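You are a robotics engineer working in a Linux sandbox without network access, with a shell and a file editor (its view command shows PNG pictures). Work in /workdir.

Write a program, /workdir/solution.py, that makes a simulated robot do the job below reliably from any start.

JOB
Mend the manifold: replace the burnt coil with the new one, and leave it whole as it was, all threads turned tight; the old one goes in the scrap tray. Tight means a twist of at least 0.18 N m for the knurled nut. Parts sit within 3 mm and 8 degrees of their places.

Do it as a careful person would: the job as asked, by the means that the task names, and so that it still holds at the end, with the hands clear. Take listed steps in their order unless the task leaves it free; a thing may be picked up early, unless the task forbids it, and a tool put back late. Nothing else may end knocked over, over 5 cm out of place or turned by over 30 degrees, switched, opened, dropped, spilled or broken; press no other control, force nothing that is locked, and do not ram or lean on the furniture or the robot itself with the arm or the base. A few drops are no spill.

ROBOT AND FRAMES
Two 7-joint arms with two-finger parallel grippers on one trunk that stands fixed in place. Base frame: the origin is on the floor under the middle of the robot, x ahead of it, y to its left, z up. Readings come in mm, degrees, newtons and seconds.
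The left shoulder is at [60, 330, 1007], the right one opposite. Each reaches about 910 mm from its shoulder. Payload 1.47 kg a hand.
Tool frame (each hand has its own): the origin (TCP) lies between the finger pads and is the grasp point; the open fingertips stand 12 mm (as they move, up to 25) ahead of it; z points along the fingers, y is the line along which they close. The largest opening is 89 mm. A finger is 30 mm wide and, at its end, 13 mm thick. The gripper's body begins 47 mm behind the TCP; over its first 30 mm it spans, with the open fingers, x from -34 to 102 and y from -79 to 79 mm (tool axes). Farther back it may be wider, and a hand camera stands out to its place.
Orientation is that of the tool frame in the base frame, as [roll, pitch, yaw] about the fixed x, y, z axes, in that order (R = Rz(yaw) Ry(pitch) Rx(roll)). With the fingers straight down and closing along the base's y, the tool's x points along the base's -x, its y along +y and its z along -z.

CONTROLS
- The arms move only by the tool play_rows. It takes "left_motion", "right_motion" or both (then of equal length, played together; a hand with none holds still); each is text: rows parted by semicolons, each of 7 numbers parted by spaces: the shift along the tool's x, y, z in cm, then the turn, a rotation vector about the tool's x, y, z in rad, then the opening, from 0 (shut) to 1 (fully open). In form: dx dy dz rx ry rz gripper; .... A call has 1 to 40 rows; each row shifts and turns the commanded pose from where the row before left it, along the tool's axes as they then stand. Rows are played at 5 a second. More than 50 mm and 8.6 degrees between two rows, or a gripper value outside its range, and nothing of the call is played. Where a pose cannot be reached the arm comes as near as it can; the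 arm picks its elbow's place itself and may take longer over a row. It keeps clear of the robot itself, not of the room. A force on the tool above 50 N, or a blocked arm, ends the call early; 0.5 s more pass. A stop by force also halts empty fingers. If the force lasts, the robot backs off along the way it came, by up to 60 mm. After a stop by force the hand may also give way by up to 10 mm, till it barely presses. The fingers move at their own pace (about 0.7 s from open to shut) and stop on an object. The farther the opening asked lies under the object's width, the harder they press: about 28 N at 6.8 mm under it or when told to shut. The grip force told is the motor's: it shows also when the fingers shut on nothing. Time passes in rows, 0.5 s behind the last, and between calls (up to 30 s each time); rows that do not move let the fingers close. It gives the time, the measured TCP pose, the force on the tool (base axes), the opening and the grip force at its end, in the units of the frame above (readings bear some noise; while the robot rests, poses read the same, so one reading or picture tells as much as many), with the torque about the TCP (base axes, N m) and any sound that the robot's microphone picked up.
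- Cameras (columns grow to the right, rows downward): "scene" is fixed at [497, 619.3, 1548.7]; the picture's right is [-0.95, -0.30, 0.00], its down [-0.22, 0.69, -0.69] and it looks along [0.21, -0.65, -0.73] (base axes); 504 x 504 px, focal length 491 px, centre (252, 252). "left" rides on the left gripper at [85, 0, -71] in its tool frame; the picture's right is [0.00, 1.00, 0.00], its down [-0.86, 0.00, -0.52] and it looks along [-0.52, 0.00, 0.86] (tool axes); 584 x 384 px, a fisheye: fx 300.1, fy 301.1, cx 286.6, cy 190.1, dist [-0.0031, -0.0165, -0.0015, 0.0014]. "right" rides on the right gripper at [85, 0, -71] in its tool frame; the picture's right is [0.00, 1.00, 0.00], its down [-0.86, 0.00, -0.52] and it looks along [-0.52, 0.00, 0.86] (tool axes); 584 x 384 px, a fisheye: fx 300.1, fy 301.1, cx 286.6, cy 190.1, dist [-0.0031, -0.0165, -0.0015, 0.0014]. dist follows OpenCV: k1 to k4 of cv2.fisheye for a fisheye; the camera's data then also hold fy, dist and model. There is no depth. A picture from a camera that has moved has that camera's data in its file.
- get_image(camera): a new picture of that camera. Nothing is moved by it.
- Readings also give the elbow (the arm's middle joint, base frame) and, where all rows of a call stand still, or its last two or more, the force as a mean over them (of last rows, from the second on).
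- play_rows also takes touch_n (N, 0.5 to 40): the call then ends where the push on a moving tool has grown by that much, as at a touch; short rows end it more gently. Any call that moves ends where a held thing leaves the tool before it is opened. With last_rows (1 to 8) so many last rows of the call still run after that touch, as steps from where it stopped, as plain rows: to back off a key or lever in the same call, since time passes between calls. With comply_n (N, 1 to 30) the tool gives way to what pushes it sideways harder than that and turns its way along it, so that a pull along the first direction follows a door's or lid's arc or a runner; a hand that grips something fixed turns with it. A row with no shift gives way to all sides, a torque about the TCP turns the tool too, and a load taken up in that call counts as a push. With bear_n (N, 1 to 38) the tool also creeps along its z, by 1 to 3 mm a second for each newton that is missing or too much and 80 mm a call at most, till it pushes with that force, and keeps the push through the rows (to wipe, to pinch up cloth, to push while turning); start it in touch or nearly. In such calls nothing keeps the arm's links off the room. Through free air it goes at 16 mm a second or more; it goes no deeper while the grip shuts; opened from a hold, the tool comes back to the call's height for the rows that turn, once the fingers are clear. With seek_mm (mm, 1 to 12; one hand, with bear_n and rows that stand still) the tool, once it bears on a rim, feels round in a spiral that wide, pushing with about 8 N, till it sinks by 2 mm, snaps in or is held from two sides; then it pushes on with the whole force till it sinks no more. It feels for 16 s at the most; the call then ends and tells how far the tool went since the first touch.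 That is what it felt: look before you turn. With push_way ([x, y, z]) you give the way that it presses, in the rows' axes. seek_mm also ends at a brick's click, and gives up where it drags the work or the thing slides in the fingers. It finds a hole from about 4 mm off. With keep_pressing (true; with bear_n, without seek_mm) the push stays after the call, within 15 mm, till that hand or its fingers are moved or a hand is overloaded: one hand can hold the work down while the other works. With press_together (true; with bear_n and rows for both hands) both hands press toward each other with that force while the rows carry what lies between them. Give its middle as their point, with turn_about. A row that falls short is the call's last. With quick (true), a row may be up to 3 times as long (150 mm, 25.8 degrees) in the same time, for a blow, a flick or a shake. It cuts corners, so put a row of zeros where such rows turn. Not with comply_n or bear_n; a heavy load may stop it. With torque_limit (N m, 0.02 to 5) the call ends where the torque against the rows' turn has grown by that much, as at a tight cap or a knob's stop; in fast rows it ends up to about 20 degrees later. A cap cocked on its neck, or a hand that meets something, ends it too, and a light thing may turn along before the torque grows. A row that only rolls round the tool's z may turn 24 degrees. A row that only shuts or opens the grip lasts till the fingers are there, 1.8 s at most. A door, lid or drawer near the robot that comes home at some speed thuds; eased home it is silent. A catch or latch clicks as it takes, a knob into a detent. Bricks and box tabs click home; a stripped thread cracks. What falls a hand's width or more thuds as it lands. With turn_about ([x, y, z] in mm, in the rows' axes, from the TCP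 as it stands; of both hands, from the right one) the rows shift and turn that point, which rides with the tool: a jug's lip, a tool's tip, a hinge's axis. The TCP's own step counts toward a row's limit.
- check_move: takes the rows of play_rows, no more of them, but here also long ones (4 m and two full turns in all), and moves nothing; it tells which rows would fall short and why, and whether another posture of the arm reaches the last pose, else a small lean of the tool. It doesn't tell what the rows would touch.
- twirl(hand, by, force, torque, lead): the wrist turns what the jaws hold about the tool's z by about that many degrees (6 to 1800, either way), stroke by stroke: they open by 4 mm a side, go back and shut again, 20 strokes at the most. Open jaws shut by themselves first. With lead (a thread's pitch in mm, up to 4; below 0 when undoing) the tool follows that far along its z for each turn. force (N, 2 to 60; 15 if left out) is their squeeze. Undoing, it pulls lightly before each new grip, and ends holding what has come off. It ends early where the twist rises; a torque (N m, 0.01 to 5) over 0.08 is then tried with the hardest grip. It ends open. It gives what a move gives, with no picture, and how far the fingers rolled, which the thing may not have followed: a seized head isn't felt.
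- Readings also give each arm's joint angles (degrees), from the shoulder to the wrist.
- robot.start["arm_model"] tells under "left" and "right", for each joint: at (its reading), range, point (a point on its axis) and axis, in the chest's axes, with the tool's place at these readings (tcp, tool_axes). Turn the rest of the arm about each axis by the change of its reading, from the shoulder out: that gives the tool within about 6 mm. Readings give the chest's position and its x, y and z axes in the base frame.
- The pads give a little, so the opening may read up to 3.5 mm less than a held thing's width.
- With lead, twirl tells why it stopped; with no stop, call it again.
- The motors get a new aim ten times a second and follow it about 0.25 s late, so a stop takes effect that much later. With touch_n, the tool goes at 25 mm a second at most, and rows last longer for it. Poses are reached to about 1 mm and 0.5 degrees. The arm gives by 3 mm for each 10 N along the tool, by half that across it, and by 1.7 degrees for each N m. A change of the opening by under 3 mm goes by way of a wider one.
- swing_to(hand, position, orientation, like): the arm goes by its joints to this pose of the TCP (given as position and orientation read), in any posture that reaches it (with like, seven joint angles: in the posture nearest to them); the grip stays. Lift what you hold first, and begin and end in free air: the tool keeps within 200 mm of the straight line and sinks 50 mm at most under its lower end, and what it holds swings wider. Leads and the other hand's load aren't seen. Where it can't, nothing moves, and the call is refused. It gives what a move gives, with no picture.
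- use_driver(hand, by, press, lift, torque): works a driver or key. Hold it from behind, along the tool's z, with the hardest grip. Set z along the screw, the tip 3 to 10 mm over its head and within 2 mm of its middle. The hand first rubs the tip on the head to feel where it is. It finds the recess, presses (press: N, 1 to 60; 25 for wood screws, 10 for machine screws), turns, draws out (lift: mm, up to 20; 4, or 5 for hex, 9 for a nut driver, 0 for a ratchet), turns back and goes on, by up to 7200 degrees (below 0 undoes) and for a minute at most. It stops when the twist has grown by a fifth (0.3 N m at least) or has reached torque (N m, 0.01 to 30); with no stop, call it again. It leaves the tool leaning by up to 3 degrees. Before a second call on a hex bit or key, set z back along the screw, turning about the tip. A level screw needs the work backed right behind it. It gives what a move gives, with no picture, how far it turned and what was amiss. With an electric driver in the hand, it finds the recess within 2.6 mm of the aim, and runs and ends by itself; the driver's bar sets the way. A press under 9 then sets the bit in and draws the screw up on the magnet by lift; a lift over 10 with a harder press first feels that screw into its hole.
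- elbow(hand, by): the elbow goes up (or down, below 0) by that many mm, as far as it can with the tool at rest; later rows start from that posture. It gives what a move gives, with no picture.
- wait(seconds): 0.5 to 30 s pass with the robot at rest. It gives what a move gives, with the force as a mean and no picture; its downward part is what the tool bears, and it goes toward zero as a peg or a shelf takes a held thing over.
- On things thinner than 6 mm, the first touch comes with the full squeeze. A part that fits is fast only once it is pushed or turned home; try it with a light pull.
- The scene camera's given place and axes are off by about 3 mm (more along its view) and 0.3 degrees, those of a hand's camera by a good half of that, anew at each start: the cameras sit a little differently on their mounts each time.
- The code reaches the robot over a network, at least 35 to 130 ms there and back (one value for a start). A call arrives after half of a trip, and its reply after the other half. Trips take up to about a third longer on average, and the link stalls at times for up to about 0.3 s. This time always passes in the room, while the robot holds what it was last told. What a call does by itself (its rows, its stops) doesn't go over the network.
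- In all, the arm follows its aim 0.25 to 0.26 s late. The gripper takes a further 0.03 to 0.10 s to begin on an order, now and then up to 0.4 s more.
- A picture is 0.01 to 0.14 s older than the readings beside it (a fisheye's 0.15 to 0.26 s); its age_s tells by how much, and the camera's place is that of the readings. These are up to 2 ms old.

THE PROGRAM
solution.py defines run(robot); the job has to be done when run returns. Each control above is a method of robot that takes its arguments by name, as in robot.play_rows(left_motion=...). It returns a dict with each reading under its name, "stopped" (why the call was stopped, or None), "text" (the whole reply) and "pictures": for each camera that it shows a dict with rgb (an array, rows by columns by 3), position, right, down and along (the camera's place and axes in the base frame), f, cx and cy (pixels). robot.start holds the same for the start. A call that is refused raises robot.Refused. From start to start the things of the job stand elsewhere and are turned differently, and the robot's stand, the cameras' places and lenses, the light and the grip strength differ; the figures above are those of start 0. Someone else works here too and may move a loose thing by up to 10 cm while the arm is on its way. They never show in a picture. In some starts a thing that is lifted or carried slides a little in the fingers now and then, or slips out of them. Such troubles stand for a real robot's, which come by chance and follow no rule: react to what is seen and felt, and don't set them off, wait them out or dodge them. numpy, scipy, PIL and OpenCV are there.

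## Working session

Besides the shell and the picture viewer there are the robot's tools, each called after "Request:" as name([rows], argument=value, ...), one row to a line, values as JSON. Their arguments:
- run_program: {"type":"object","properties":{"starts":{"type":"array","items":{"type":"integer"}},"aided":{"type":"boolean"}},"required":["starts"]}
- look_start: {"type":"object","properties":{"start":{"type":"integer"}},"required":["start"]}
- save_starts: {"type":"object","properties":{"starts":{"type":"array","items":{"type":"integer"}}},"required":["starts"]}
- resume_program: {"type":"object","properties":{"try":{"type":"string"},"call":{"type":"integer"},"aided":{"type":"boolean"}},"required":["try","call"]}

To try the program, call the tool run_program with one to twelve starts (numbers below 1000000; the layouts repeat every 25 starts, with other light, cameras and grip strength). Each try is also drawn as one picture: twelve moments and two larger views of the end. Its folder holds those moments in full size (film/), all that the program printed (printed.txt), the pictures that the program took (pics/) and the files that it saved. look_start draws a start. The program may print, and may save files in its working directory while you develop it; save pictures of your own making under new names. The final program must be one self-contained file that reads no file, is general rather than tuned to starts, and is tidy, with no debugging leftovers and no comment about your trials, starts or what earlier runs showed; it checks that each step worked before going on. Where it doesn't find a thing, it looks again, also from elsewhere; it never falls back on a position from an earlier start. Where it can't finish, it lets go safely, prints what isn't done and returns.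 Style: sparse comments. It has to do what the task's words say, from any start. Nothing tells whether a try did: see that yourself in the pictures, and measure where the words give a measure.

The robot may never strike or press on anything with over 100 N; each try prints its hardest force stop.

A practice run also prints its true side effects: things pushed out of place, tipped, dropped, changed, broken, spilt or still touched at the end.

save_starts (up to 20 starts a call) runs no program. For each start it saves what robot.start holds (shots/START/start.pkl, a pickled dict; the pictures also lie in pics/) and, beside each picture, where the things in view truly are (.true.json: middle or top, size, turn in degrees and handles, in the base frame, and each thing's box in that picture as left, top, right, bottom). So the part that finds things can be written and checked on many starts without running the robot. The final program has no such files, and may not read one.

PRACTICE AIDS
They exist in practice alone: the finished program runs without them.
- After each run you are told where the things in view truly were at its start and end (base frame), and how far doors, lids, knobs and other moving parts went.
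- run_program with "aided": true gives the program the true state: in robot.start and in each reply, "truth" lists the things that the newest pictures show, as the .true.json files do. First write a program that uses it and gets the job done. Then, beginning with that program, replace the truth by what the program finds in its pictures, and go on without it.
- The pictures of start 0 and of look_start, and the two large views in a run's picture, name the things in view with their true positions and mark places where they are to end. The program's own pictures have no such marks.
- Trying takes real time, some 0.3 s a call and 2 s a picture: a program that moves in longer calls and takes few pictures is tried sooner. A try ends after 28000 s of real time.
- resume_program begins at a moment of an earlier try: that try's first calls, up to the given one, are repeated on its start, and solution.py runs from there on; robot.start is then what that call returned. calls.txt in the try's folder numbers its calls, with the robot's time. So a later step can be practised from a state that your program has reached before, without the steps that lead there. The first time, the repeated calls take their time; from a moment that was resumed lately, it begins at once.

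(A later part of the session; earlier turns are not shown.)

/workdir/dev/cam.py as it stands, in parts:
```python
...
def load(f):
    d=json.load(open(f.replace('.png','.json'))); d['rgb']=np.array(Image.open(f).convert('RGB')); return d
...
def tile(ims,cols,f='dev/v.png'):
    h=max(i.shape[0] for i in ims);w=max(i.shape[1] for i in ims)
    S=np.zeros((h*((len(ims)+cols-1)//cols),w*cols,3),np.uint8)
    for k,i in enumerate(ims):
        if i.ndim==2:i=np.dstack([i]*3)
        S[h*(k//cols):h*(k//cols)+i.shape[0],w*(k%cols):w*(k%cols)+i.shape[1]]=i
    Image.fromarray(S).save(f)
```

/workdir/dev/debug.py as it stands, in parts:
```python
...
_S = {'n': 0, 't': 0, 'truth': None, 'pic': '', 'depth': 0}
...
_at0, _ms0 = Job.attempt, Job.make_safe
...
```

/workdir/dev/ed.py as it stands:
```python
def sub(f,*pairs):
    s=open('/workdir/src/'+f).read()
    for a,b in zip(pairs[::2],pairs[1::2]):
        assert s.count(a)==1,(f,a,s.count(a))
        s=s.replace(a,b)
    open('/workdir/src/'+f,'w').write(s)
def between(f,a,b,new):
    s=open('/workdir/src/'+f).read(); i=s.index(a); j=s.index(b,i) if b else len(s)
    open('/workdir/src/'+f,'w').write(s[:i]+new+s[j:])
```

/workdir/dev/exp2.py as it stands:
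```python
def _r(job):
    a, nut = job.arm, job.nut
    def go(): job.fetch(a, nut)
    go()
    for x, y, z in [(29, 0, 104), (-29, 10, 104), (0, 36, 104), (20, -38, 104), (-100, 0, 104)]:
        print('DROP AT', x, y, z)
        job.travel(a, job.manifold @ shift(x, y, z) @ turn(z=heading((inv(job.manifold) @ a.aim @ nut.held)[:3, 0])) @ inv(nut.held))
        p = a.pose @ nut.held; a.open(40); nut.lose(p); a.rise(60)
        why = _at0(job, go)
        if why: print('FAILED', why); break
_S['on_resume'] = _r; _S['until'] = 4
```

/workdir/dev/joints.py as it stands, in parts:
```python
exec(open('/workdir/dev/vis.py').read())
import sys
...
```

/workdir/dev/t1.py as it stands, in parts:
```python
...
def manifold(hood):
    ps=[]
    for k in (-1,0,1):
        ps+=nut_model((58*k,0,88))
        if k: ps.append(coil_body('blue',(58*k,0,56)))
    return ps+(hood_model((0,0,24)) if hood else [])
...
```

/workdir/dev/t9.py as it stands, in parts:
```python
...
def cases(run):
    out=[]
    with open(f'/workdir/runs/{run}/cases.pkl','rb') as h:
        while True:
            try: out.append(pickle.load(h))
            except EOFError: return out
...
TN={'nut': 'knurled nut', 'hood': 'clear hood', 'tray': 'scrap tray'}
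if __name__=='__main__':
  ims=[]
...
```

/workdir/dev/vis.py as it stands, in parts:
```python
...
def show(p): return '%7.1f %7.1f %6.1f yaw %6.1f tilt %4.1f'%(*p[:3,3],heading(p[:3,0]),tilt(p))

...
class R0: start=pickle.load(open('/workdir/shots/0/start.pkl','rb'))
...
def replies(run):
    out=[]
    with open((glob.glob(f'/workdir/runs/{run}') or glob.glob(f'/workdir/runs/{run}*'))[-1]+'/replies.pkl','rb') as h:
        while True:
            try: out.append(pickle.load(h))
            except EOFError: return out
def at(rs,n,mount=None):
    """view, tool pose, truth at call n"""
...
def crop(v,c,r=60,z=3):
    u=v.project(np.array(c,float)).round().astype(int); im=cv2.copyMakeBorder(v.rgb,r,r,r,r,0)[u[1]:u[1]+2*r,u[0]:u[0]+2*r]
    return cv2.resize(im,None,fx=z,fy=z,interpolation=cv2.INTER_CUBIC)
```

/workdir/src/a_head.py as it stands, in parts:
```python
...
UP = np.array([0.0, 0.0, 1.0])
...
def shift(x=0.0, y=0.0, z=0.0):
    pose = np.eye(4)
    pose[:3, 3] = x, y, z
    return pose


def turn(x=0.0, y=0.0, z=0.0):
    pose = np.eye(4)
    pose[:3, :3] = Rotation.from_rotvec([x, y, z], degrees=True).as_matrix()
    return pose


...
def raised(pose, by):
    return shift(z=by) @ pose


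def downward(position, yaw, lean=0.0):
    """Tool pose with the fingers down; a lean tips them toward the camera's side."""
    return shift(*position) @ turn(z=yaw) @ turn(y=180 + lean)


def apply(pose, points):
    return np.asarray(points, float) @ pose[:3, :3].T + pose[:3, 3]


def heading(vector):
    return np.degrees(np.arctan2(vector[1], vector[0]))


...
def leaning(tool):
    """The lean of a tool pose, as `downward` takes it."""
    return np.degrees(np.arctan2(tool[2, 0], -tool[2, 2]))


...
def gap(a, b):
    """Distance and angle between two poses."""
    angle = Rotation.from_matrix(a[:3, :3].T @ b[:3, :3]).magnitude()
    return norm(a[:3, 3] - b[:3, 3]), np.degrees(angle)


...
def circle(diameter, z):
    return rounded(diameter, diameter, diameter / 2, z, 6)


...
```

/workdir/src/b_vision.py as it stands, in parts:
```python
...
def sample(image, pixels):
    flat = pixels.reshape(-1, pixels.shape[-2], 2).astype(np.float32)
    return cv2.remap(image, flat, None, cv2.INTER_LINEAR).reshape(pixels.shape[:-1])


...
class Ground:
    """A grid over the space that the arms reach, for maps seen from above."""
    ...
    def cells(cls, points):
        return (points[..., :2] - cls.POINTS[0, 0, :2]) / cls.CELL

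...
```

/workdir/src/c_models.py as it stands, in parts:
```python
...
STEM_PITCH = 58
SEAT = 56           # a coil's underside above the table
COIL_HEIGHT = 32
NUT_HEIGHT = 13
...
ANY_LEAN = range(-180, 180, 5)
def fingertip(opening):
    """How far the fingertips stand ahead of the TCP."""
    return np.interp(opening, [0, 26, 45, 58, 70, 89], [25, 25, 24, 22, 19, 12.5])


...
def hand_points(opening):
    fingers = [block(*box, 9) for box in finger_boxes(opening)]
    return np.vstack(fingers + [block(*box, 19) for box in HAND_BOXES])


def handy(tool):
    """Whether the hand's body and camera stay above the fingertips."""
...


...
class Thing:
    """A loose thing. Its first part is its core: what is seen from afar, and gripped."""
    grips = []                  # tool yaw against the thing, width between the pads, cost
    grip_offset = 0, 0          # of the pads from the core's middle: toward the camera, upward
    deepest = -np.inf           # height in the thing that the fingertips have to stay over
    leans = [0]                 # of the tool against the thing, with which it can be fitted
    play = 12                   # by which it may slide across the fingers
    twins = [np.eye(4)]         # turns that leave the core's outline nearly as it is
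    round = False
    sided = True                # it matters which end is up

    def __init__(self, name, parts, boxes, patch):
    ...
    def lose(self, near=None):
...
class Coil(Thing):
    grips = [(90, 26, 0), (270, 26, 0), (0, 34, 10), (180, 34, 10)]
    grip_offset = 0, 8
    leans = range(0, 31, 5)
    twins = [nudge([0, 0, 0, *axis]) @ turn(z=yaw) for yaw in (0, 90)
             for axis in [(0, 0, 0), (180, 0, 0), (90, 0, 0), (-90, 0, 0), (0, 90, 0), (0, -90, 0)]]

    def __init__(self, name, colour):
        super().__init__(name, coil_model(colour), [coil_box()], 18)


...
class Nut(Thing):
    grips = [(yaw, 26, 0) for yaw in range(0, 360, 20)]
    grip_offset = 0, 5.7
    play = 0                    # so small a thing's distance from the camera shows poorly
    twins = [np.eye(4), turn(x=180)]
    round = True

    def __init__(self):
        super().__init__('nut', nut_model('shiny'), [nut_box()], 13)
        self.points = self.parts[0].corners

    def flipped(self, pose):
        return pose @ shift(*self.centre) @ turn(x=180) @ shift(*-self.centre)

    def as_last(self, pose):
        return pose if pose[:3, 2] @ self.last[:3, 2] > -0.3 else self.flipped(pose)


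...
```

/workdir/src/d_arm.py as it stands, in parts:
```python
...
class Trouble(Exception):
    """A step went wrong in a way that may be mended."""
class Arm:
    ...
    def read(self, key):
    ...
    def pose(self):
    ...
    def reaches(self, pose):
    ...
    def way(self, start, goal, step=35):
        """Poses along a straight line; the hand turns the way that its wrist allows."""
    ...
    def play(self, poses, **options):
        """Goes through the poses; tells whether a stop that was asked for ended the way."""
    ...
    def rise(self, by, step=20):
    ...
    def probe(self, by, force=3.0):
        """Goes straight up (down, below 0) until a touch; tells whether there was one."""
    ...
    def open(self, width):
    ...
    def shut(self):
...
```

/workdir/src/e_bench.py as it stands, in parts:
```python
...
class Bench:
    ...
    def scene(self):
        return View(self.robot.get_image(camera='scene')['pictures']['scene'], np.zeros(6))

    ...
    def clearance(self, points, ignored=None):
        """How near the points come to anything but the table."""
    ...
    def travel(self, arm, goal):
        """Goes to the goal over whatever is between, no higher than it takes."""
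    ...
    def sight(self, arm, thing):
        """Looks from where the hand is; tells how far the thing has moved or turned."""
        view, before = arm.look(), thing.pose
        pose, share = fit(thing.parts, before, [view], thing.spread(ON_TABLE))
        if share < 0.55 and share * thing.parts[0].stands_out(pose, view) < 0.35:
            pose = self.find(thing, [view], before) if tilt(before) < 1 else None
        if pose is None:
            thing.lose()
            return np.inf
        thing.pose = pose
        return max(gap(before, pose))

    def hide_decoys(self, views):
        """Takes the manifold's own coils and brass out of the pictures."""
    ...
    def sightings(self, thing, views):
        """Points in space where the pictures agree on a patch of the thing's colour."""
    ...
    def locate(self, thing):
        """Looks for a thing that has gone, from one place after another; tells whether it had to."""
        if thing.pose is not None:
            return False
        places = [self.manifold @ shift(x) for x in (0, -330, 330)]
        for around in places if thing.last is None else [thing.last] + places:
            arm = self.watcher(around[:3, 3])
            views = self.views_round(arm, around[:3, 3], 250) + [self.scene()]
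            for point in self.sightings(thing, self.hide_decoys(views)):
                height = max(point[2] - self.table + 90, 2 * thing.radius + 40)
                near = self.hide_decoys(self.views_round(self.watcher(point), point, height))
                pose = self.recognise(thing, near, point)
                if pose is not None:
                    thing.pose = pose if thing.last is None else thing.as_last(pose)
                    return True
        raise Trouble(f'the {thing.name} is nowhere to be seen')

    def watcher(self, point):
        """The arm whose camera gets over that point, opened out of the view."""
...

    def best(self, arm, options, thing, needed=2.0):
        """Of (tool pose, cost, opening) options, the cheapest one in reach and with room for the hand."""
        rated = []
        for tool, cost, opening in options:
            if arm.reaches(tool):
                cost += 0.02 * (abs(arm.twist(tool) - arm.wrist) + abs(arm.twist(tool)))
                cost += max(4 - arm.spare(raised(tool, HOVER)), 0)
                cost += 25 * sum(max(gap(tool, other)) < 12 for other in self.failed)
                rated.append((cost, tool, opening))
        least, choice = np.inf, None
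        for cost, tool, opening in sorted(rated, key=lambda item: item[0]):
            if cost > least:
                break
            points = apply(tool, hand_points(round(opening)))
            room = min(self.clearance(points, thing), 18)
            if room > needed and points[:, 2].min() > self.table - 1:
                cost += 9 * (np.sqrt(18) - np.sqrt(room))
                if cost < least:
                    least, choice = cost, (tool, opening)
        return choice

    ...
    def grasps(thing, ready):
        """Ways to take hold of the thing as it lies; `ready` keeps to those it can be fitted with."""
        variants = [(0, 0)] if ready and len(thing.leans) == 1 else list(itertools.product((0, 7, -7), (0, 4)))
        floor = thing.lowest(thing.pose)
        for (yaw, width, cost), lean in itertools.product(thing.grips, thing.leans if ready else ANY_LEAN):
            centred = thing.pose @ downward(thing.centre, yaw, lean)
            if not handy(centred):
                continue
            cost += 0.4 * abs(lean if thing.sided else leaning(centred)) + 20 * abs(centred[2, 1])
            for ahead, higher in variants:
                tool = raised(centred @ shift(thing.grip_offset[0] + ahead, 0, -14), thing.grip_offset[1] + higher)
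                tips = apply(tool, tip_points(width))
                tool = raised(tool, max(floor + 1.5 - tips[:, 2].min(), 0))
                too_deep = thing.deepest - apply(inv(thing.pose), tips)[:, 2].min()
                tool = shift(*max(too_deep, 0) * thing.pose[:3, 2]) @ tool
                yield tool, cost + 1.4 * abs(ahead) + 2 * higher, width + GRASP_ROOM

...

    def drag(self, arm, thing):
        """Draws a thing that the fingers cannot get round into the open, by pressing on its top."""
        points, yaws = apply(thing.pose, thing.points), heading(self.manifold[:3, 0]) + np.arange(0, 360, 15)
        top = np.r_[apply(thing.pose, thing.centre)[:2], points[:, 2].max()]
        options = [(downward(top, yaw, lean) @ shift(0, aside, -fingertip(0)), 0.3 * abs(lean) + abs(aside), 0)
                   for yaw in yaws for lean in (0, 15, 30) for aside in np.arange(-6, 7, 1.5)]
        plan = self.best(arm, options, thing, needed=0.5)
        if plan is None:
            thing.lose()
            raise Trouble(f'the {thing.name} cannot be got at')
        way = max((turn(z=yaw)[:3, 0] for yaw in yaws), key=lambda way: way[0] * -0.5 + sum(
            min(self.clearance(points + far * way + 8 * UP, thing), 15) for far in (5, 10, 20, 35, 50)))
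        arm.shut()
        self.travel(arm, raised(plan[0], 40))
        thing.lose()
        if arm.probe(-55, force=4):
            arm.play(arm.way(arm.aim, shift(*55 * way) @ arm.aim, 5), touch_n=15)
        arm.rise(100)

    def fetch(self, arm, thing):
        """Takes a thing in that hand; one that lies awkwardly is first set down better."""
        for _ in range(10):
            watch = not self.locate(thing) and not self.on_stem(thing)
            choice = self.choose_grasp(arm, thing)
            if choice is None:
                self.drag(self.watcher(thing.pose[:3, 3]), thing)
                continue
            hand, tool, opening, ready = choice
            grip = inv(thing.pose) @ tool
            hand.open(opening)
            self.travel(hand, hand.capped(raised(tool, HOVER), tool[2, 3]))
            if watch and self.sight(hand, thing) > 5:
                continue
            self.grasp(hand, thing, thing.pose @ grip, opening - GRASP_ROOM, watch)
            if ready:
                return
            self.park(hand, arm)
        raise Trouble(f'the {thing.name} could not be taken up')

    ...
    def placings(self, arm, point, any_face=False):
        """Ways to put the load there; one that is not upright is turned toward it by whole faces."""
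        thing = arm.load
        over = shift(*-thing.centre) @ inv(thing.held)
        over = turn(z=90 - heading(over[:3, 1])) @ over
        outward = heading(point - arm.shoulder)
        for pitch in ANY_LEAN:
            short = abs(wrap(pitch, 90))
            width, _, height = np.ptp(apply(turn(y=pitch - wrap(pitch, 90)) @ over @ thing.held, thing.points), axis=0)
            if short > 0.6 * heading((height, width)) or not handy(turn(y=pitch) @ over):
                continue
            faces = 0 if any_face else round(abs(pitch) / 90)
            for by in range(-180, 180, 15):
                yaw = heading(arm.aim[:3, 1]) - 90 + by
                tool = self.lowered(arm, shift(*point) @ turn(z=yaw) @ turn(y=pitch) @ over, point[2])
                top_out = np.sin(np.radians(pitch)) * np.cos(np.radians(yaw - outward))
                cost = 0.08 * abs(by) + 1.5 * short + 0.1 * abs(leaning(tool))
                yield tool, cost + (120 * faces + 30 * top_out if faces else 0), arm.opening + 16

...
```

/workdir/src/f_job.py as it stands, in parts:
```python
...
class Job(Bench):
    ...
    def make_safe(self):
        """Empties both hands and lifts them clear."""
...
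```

View /workdir/dev/v.png

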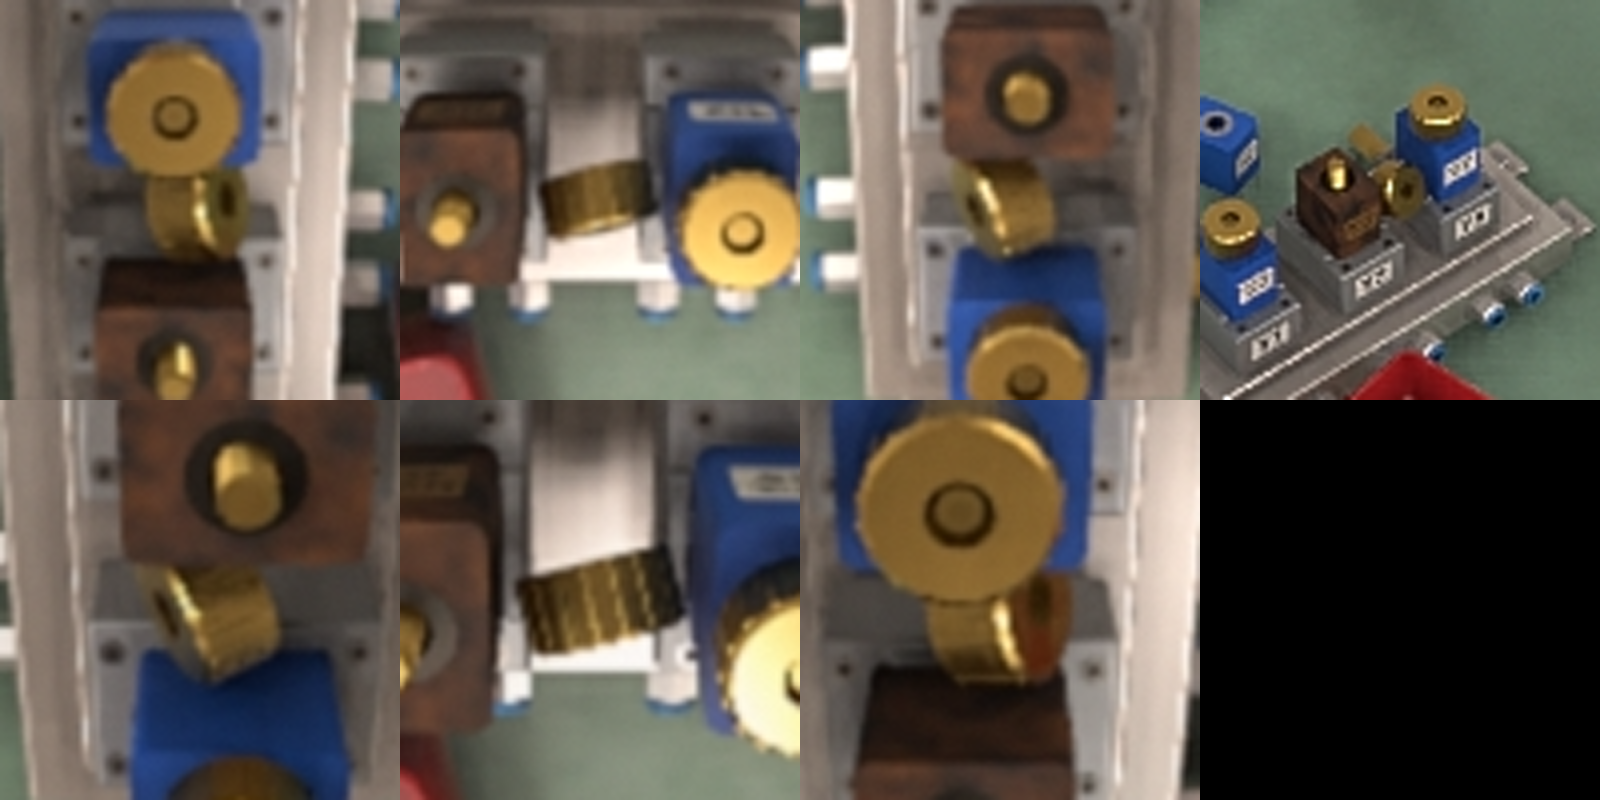

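```bash
cd /workdir && cat > dev/tmp2.py <<'E'
exec(open('/workdir/dev/ed.py').read())
between('e_bench.py','    def drag(','    def fetch(','''    def dislodge(self, point):
        """If the point is in a gap between two valves, runs the shut fingers through that gap."""
        arm, (x, y, _) = self.arm, apply(inv(self.manifold), point)
        if self.stem is None or abs(y) > 30 or abs(abs(x) - STEM_PITCH / 2) > 16:
            return False
        start = downward((np.sign(x) * STEM_PITCH / 2, 45, SEAT + 9), -90, 15) @ shift(z=-fingertip(0))
        arm.shut()
        self.travel(arm, raised(self.manifold @ start, 50))
        arm.probe(-50)
        arm.play(arm.way(arm.aim, shift(*-65 * self.manifold[:3, 1]) @ arm.aim, 3), touch_n=10)
        arm.rise(80)
        return True

''')
sub('e_bench.py','''                self.drag(self.watcher(thing.pose[:3, 3]), thing)
                continue
''','''                thing.lose()
                self.dislodge(apply(thing.last, thing.centre))
                break
''','''            for point in self.sightings(thing, self.hide_decoys(views)):
''','''            points = list(self.sightings(thing, self.hide_decoys(views)))
            for point in points:
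''','''                    return True
        raise Trouble(f'the {thing.name} is nowhere to be seen')''','''                    return True
            if any(self.dislodge(point) for point in points):
                break
        raise Trouble(f'the {thing.name} is nowhere to be seen')''',
"def best(self, arm, options, thing, needed=2.0):","def best(self, arm, options, thing):","if room > needed and","if room > 2 and")
E
python3 dev/tmp2.py; EXP=dev/exp2.py dev/build 021_start16 106
```

```text
1711 solution.py
```

Request:
resume_program(try="021_start16", call=106, aided=true)

```text
start 16: the program ran to its end; ended at 418 s after 154 calls; force stops 0; side effects: none; picture: runs/025_start16/film.png
truly, at the start (base frame, mm): coil middle [725.0, 308.0, 812.0], turned -90.0 degrees; new coil middle [835.0, 241.0, 756.0], turned -69.0 degrees; coil middle [725.0, 192.0, 812.0], turned -90.0 degrees; clear hood middle [725.0, 250.0, 819.0], turned -90.0 degrees; knurled nut middle [725.0, 308.0, 834.0], turned -90.0 degrees; knurled nut middle [725.0, 250.0, 834.0], turned -90.0 degrees; knurled nut middle [725.0, 192.0, 834.0], turned -90.0 degrees; burnt coil middle [725.0, 250.0, 812.0], turned -90.0 degrees; scrap tray top [604.0, 310.0, 744.0], turned -78.0 degrees; scrap tray middle [604.0, 310.0, 757.0], turned -78.0 degrees
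truly, at the end (base frame, mm): coil middle [725.0, 308.0, 812.0], turned -90.0 degrees; new coil middle [835.0, 241.0, 756.0], turned -69.0 degrees; coil middle [725.0, 192.0, 812.0], turned -90.0 degrees; clear hood middle [673.0, 601.0, 795.0], turned -90.0 degrees; knurled nut middle [725.0, 308.0, 834.0], turned -90.0 degrees; knurled nut middle [619.0, 234.0, 753.0], turned -39.0 degrees; knurled nut middle [725.0, 192.0, 834.0], turned -90.0 degrees; burnt coil middle [725.0, 250.0, 812.0], turned -90.0 degrees; scrap tray top [603.0, 311.0, 744.0], turned -78.0 degrees; scrap tray middle [603.0, 311.0, 757.0], turned -78.0 degrees
DROP AT 29 0 104
166 276s TROUBLE the nut is nowhere to be seen
  found nut (623.1 239.0 752.6 y155.6 t88.5) ERR [-0.03 -0.45 -0.23] yaw 0.0 tilt 88.5/90
188 306s TROUBLE the nut could not be taken up
  found nut (623.2 239.1 752.8 y143.1 t90.5) ERR [ 0.03 -0.33 -0.26] yaw 0.0 tilt 90.5/90
211 338s TROUBLE the nut could not be taken up
  found nut (623.0 239.1 753.1 y-35.4 t89.0) ERR [ 0.03 -0.36  0.27] yaw 0.0 tilt 89.0/90
234 372s TROUBLE the nut could not be taken up
  found nut (622.9 239.1 753.0 y143.5 t90.4) ERR [-0.15 -0.3  -0.07] yaw 0.0 tilt 90.4/90
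257 405s TROUBLE the nut could not be taken up
FAILED the nut could not be taken up
Not done: put the burnt coil in the tray (skipped); fit the new coil (not reached); fit and tighten the nut (not reached); put the hood back (not reached).
calls 260 time 418 cpu 42
```

```bash
cd /workdir && cat > dev/tmp2.py <<'E'
exec(open('/workdir/dev/ed.py').read())
sub('e_bench.py','''        for (yaw, width, cost), lean in itertools.product(thing.grips, thing.leans if ready else ANY_LEAN):
            centred = thing.pose @ downward(thing.centre, yaw, lean)
            if not handy(centred):
                continue
            cost += 0.4 * abs(lean if thing.sided else leaning(centred)) + 20 * abs(centred[2, 1])
''','''        grips = [(0, *grip) for grip in thing.grips]
        if thing.length and not ready:
            grips += [(90, yaw, thing.length, 80 if thing.sided else 20) for yaw in (0, 180)]
        for (roll, yaw, width, cost), lean in itertools.product(grips, thing.leans if ready else ANY_LEAN):
            centred = thing.pose @ shift(*thing.centre) @ turn(x=roll) @ downward((0, 0, 0), yaw, lean)
            if not handy(centred):
                continue
            cost += 0.4 * abs(lean if thing.sided and not roll else leaning(centred)) + 20 * abs(centred[2, 1])
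''','''        over = turn(z=90 - heading(over[:3, 1])) @ over
''','''        if abs(over[2, 1]) > 0.7:
            over, any_face = turn(x=90) @ over, True
        over = turn(z=90 - heading(over[:3, 1])) @ over
''')
sub('c_models.py',"    grip_offset = 0, 0 ","    length = None               # between its ends, if it can be gripped by them\n    grip_offset = 0, 0 ",
"    grip_offset = 0, 8\n","    length = COIL_HEIGHT\n    grip_offset = 0, 8\n","    grip_offset = 0, 5.7\n","    length = NUT_HEIGHT\n    grip_offset = 0, 5.7\n")
E
python3 dev/tmp2.py; EXP=dev/exp2.py dev/build 021_start16 106
```

```text
1719 solution.py
```

Request:
resume_program(try="021_start16", call=106, aided=true)

```text
start 16: the program ran to its end; ended at 434 s after 154 calls; force stops 0; side effects: none; picture: runs/026_start16/film.png
truly, at the start (base frame, mm): coil middle [725.0, 308.0, 812.0], turned -90.0 degrees; new coil middle [835.0, 241.0, 756.0], turned -69.0 degrees; coil middle [725.0, 192.0, 812.0], turned -90.0 degrees; clear hood middle [725.0, 250.0, 819.0], turned -90.0 degrees; knurled nut middle [725.0, 308.0, 834.0], turned -90.0 degrees; knurled nut middle [725.0, 250.0, 834.0], turned -90.0 degrees; knurled nut middle [725.0, 192.0, 834.0], turned -90.0 degrees; burnt coil middle [725.0, 250.0, 812.0], turned -90.0 degrees; scrap tray top [604.0, 310.0, 744.0], turned -78.0 degrees; scrap tray middle [604.0, 310.0, 757.0], turned -78.0 degrees
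truly, at the end (base frame, mm): coil middle [725.0, 308.0, 812.0], turned -90.0 degrees; new coil middle [835.0, 241.0, 756.0], turned -69.0 degrees; coil middle [725.0, 192.0, 812.0], turned -90.0 degrees; clear hood middle [673.0, 601.0, 795.0], turned -90.0 degrees; knurled nut middle [725.0, 308.0, 834.0], turned -90.0 degrees; knurled nut middle [652.0, 233.0, 746.0], turned 76.0 degrees; knurled nut middle [725.0, 192.0, 834.0], turned -90.0 degrees; burnt coil middle [725.0, 250.0, 812.0], turned -90.0 degrees; scrap tray top [604.0, 310.0, 744.0], turned -78.0 degrees; scrap tray middle [604.0, 310.0, 757.0], turned -78.0 degrees
DROP AT 29 0 104
166 278s TROUBLE the nut is nowhere to be seen
  found nut (652.0 234.0 739.8 y89.6 t0.0) ERR [-0.04  1.04  0.56] yaw 0.0 tilt 0.0/0
188 308s TROUBLE the nut could not be taken up
  found nut (651.8 233.6 739.8 y13.9 t0.0) ERR [-0.2   0.57  0.56] yaw 0.0 tilt 0.0/0
211 346s TROUBLE the nut could not be taken up
  found nut (652.0 234.0 739.8 y14.6 t0.0) ERR [-0.04  0.97  0.56] yaw 0.0 tilt 0.0/0
234 383s TROUBLE the nut could not be taken up
  found nut (651.9 233.9 739.8 y120.8 t0.0) ERR [-0.12  0.93  0.56] yaw 0.0 tilt 0.0/0
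257 419s TROUBLE the nut could not be taken up
FAILED the nut could not be taken up
Not done: put the burnt coil in the tray (skipped); fit the new coil (not reached); fit and tighten the nut (not reached); put the hood back (not reached).
calls 260 time 434 cpu 55
```

```bash
cd /workdir && cat > dev/t8.py <<'E'
exec(open('/workdir/dev/t9.py').read().split("if __name__")[0])
run='026_start16'; rs=replies(run); cs=cases(run); ims=[]
c=cs[-1]
for n,m in c['views']:
    v,tool,ts=at(rs,n-106,m); ims.append(crop(v,(652,233,746),130,2))
tile(ims,3)
E
dev/py dev/t8.py
```

```text
(no output)
```

View /workdir/dev/v.png

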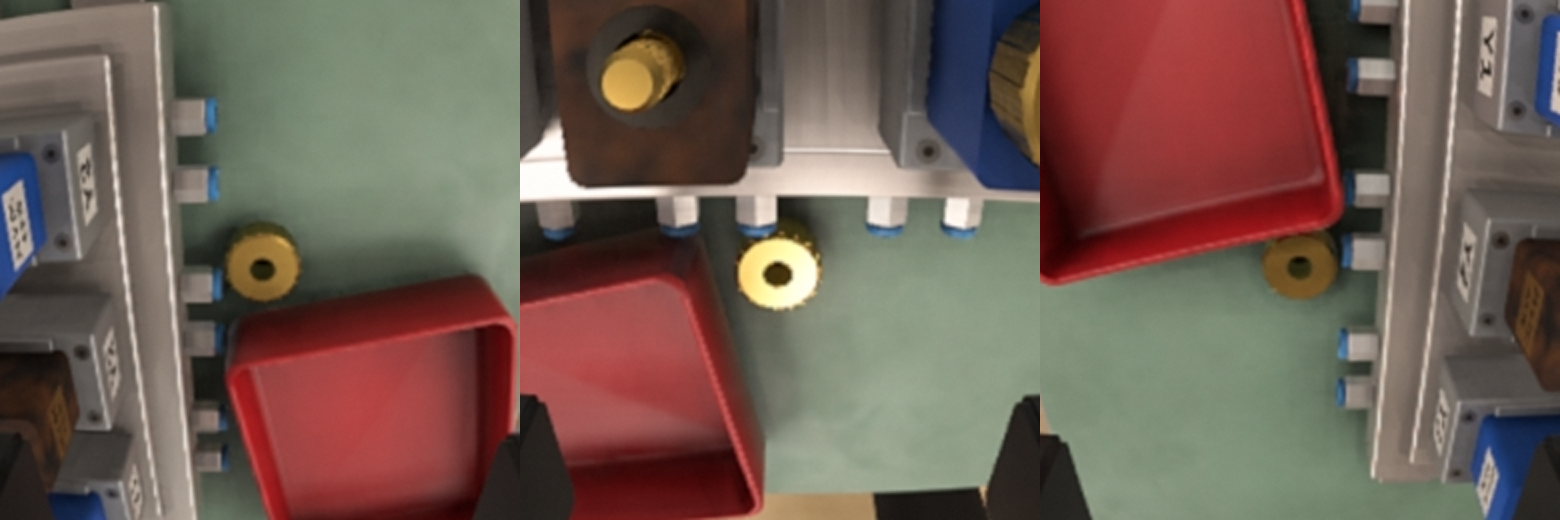

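```bash
cd /workdir && cat > dev/tmp2.py <<'E'
exec(open('/workdir/dev/ed.py').read())
sub('e_bench.py','''    def fetch(self''','''    def drag(self, arm, thing):
        """Draws a thing that the fingers cannot get round into the open, by pressing on its top."""
        points, yaws = apply(thing.pose, thing.points), range(0, 360, 15)
        top = np.r_[apply(thing.pose, thing.centre)[:2], points[:, 2].max()]
        options = [(downward(top, yaw, lean) @ shift(0, aside, -fingertip(0)), abs(lean) + abs(aside), 0)
                   for yaw in yaws for lean in (0, 15, 30) for aside in (-4, 0, 4)]
        plan = self.best(arm, options, thing)
        if plan is None:
            raise Trouble(f'the {thing.name} cannot be got at')
        way = max((turn(z=yaw)[:3, 0] for yaw in yaws), key=lambda way: sum(
            min(self.clearance(points + far * way + 4 * UP, thing), 25) for far in (5, 10, 20, 40)))
        arm.shut()
        self.travel(arm, raised(plan[0], 40))
        if arm.probe(-55):
            arm.play(arm.way(arm.aim, shift(*40 * way) @ arm.aim, 4), bear_n=4)
        arm.rise(100)

    def fetch(self''','''                thing.lose()
                self.dislodge(apply(thing.last, thing.centre))
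                break
''','''                try:
                    if not self.dislodge(apply(thing.pose, thing.centre)):
                        self.drag(self.watcher(thing.pose[:3, 3]), thing)
                finally:
                    thing.lose()
                break
''')
E
python3 dev/tmp2.py; EXP=dev/exp2.py dev/build 021_start16 106
```

```text
1739 solution.py
```

Request:
resume_program(try="021_start16", call=106, aided=true)

```text
start 16: the program ran to its end; ended at 591 s after 250 calls; force stops 0; side effects: none; picture: runs/027_start16/film.png
truly, at the start (base frame, mm): coil middle [725.0, 308.0, 812.0], turned -90.0 degrees; new coil middle [835.0, 241.0, 756.0], turned -69.0 degrees; coil middle [725.0, 192.0, 812.0], turned -90.0 degrees; clear hood middle [725.0, 250.0, 819.0], turned -90.0 degrees; knurled nut middle [725.0, 308.0, 834.0], turned -90.0 degrees; knurled nut middle [725.0, 250.0, 834.0], turned -90.0 degrees; knurled nut middle [725.0, 192.0, 834.0], turned -90.0 degrees; burnt coil middle [725.0, 250.0, 812.0], turned -90.0 degrees; scrap tray top [604.0, 310.0, 744.0], turned -78.0 degrees; scrap tray middle [604.0, 310.0, 757.0], turned -78.0 degrees
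truly, at the end (base frame, mm): coil middle [725.0, 308.0, 812.0], turned -90.0 degrees; new coil middle [835.0, 241.0, 756.0], turned -69.0 degrees; coil middle [725.0, 192.0, 812.0], turned -90.0 degrees; clear hood middle [673.0, 601.0, 795.0], turned -90.0 degrees; knurled nut middle [725.0, 308.0, 834.0], turned -90.0 degrees; knurled nut middle [710.0, 218.0, 783.0], turned 1.0 degrees; knurled nut middle [725.0, 192.0, 834.0], turned -90.0 degrees; burnt coil middle [725.0, 250.0, 812.0], turned -92.0 degrees; scrap tray top [604.0, 310.0, 744.0], turned -78.0 degrees; scrap tray middle [604.0, 310.0, 757.0], turned -78.0 degrees
DROP AT 29 0 104
166 273s TROUBLE the nut is nowhere to be seen
213 350s TROUBLE the nut is nowhere to be seen
260 429s TROUBLE the nut is nowhere to be seen
307 508s TROUBLE the nut is nowhere to be seen
354 585s TROUBLE the nut is nowhere to be seen
FAILED the nut is nowhere to be seen
Not done: put the burnt coil in the tray (skipped); fit the new coil (not reached); fit and tighten the nut (not reached); put the hood back (not reached).
calls 356 time 591 cpu 60
```

```bash
cd /workdir && cat > dev/tmp2.py <<'E'
exec(open('/workdir/dev/ed.py').read())
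sub('e_bench.py','''runs the shut fingers through that gap."""''','''runs one finger through that gap."""''',
'''        start = downward((np.sign(x) * STEM_PITCH / 2, 45, SEAT + 9), -90, 15) @ shift(z=-fingertip(0))
        arm.shut()
        self.travel(arm, raised(self.manifold @ start, 50))
        arm.probe(-50)
''','''        arm.open(70)
        tips = np.sign(x) * (STEM_PITCH / 2 + 8 + arm.opening / 2), 45, SEAT - 4
        self.travel(arm, raised(self.manifold @ downward(tips, -90, 15) @ shift(z=-fingertip(70)), 55))
        arm.probe(-55)
''')
E
python3 dev/tmp2.py; grep STATE runs/027_start16/log.txt | tr -s ' ' | tr '\n' ';'; cat > dev/exp3.py <<'E'
def _r(job):
    job.make_safe()
    job.dislodge(np.array([710,218,783.]))
    why = _at0(job, lambda: job.fetch(job.arm, job.nut))
    print('RESULT', why)
_S['on_resume'] = _r; _S['until'] = 4
E
EXP=dev/exp2.py dev/build 021_start16 106; tail -3 runs/027_start16/calls.txt
```

```text
 166 273.1 STATE 5; 213 350.4 STATE 5; 260 429.4 STATE 5; 307 508.0 STATE 5; 354 585.0 STATE 6; 354 585.0 STATE 6;1739 solution.py
354 585.0 s play_rows
355 586.5 s play_rows
356 591.0 s play_rows
```

Request:
resume_program(try="021_start16", call=106, aided=true)

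```text
start 16: the program ran to its end; ended at 524 s after 205 calls; force stops 0; side effects: vb nut on the floor; picture: runs/028_start16/film.png
truly, at the start (base frame, mm): coil middle [725.0, 308.0, 812.0], turned -90.0 degrees; new coil middle [835.0, 241.0, 756.0], turned -69.0 degrees; coil middle [725.0, 192.0, 812.0], turned -90.0 degrees; clear hood middle [725.0, 250.0, 819.0], turned -90.0 degrees; knurled nut middle [725.0, 308.0, 834.0], turned -90.0 degrees; knurled nut middle [725.0, 250.0, 834.0], turned -90.0 degrees; knurled nut middle [725.0, 192.0, 834.0], turned -90.0 degrees; burnt coil middle [725.0, 250.0, 812.0], turned -90.0 degrees; scrap tray top [604.0, 310.0, 744.0], turned -78.0 degrees; scrap tray middle [604.0, 310.0, 757.0], turned -78.0 degrees
truly, at the end (base frame, mm): coil middle [725.0, 308.0, 812.0], turned -90.0 degrees; new coil middle [835.0, 241.0, 756.0], turned -69.0 degrees; coil middle [725.0, 192.0, 812.0], turned -90.0 degrees; clear hood middle [673.0, 601.0, 795.0], turned -90.0 degrees; knurled nut middle [725.0, 308.0, 834.0], turned -90.0 degrees; knurled nut middle [725.0, 192.0, 834.0], turned -90.0 degrees; burnt coil middle [725.0, 250.0, 812.0], turned -92.0 degrees; scrap tray top [604.0, 310.0, 744.0], turned -78.0 degrees; scrap tray middle [604.0, 310.0, 757.0], turned -78.0 degrees
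DROP AT 29 0 104
156 262s TROUBLE the nut is nowhere to be seen
194 326s TROUBLE the nut is nowhere to be seen
232 391s TROUBLE the nut is nowhere to be seen
270 453s TROUBLE the nut is nowhere to be seen
308 516s TROUBLE the nut is nowhere to be seen
FAILED the nut is nowhere to be seen
Not done: put the burnt coil in the tray (skipped); fit the new coil (not reached); fit and tighten the nut (not reached); put the hood back (not reached).
calls 311 time 524 cpu 45
```

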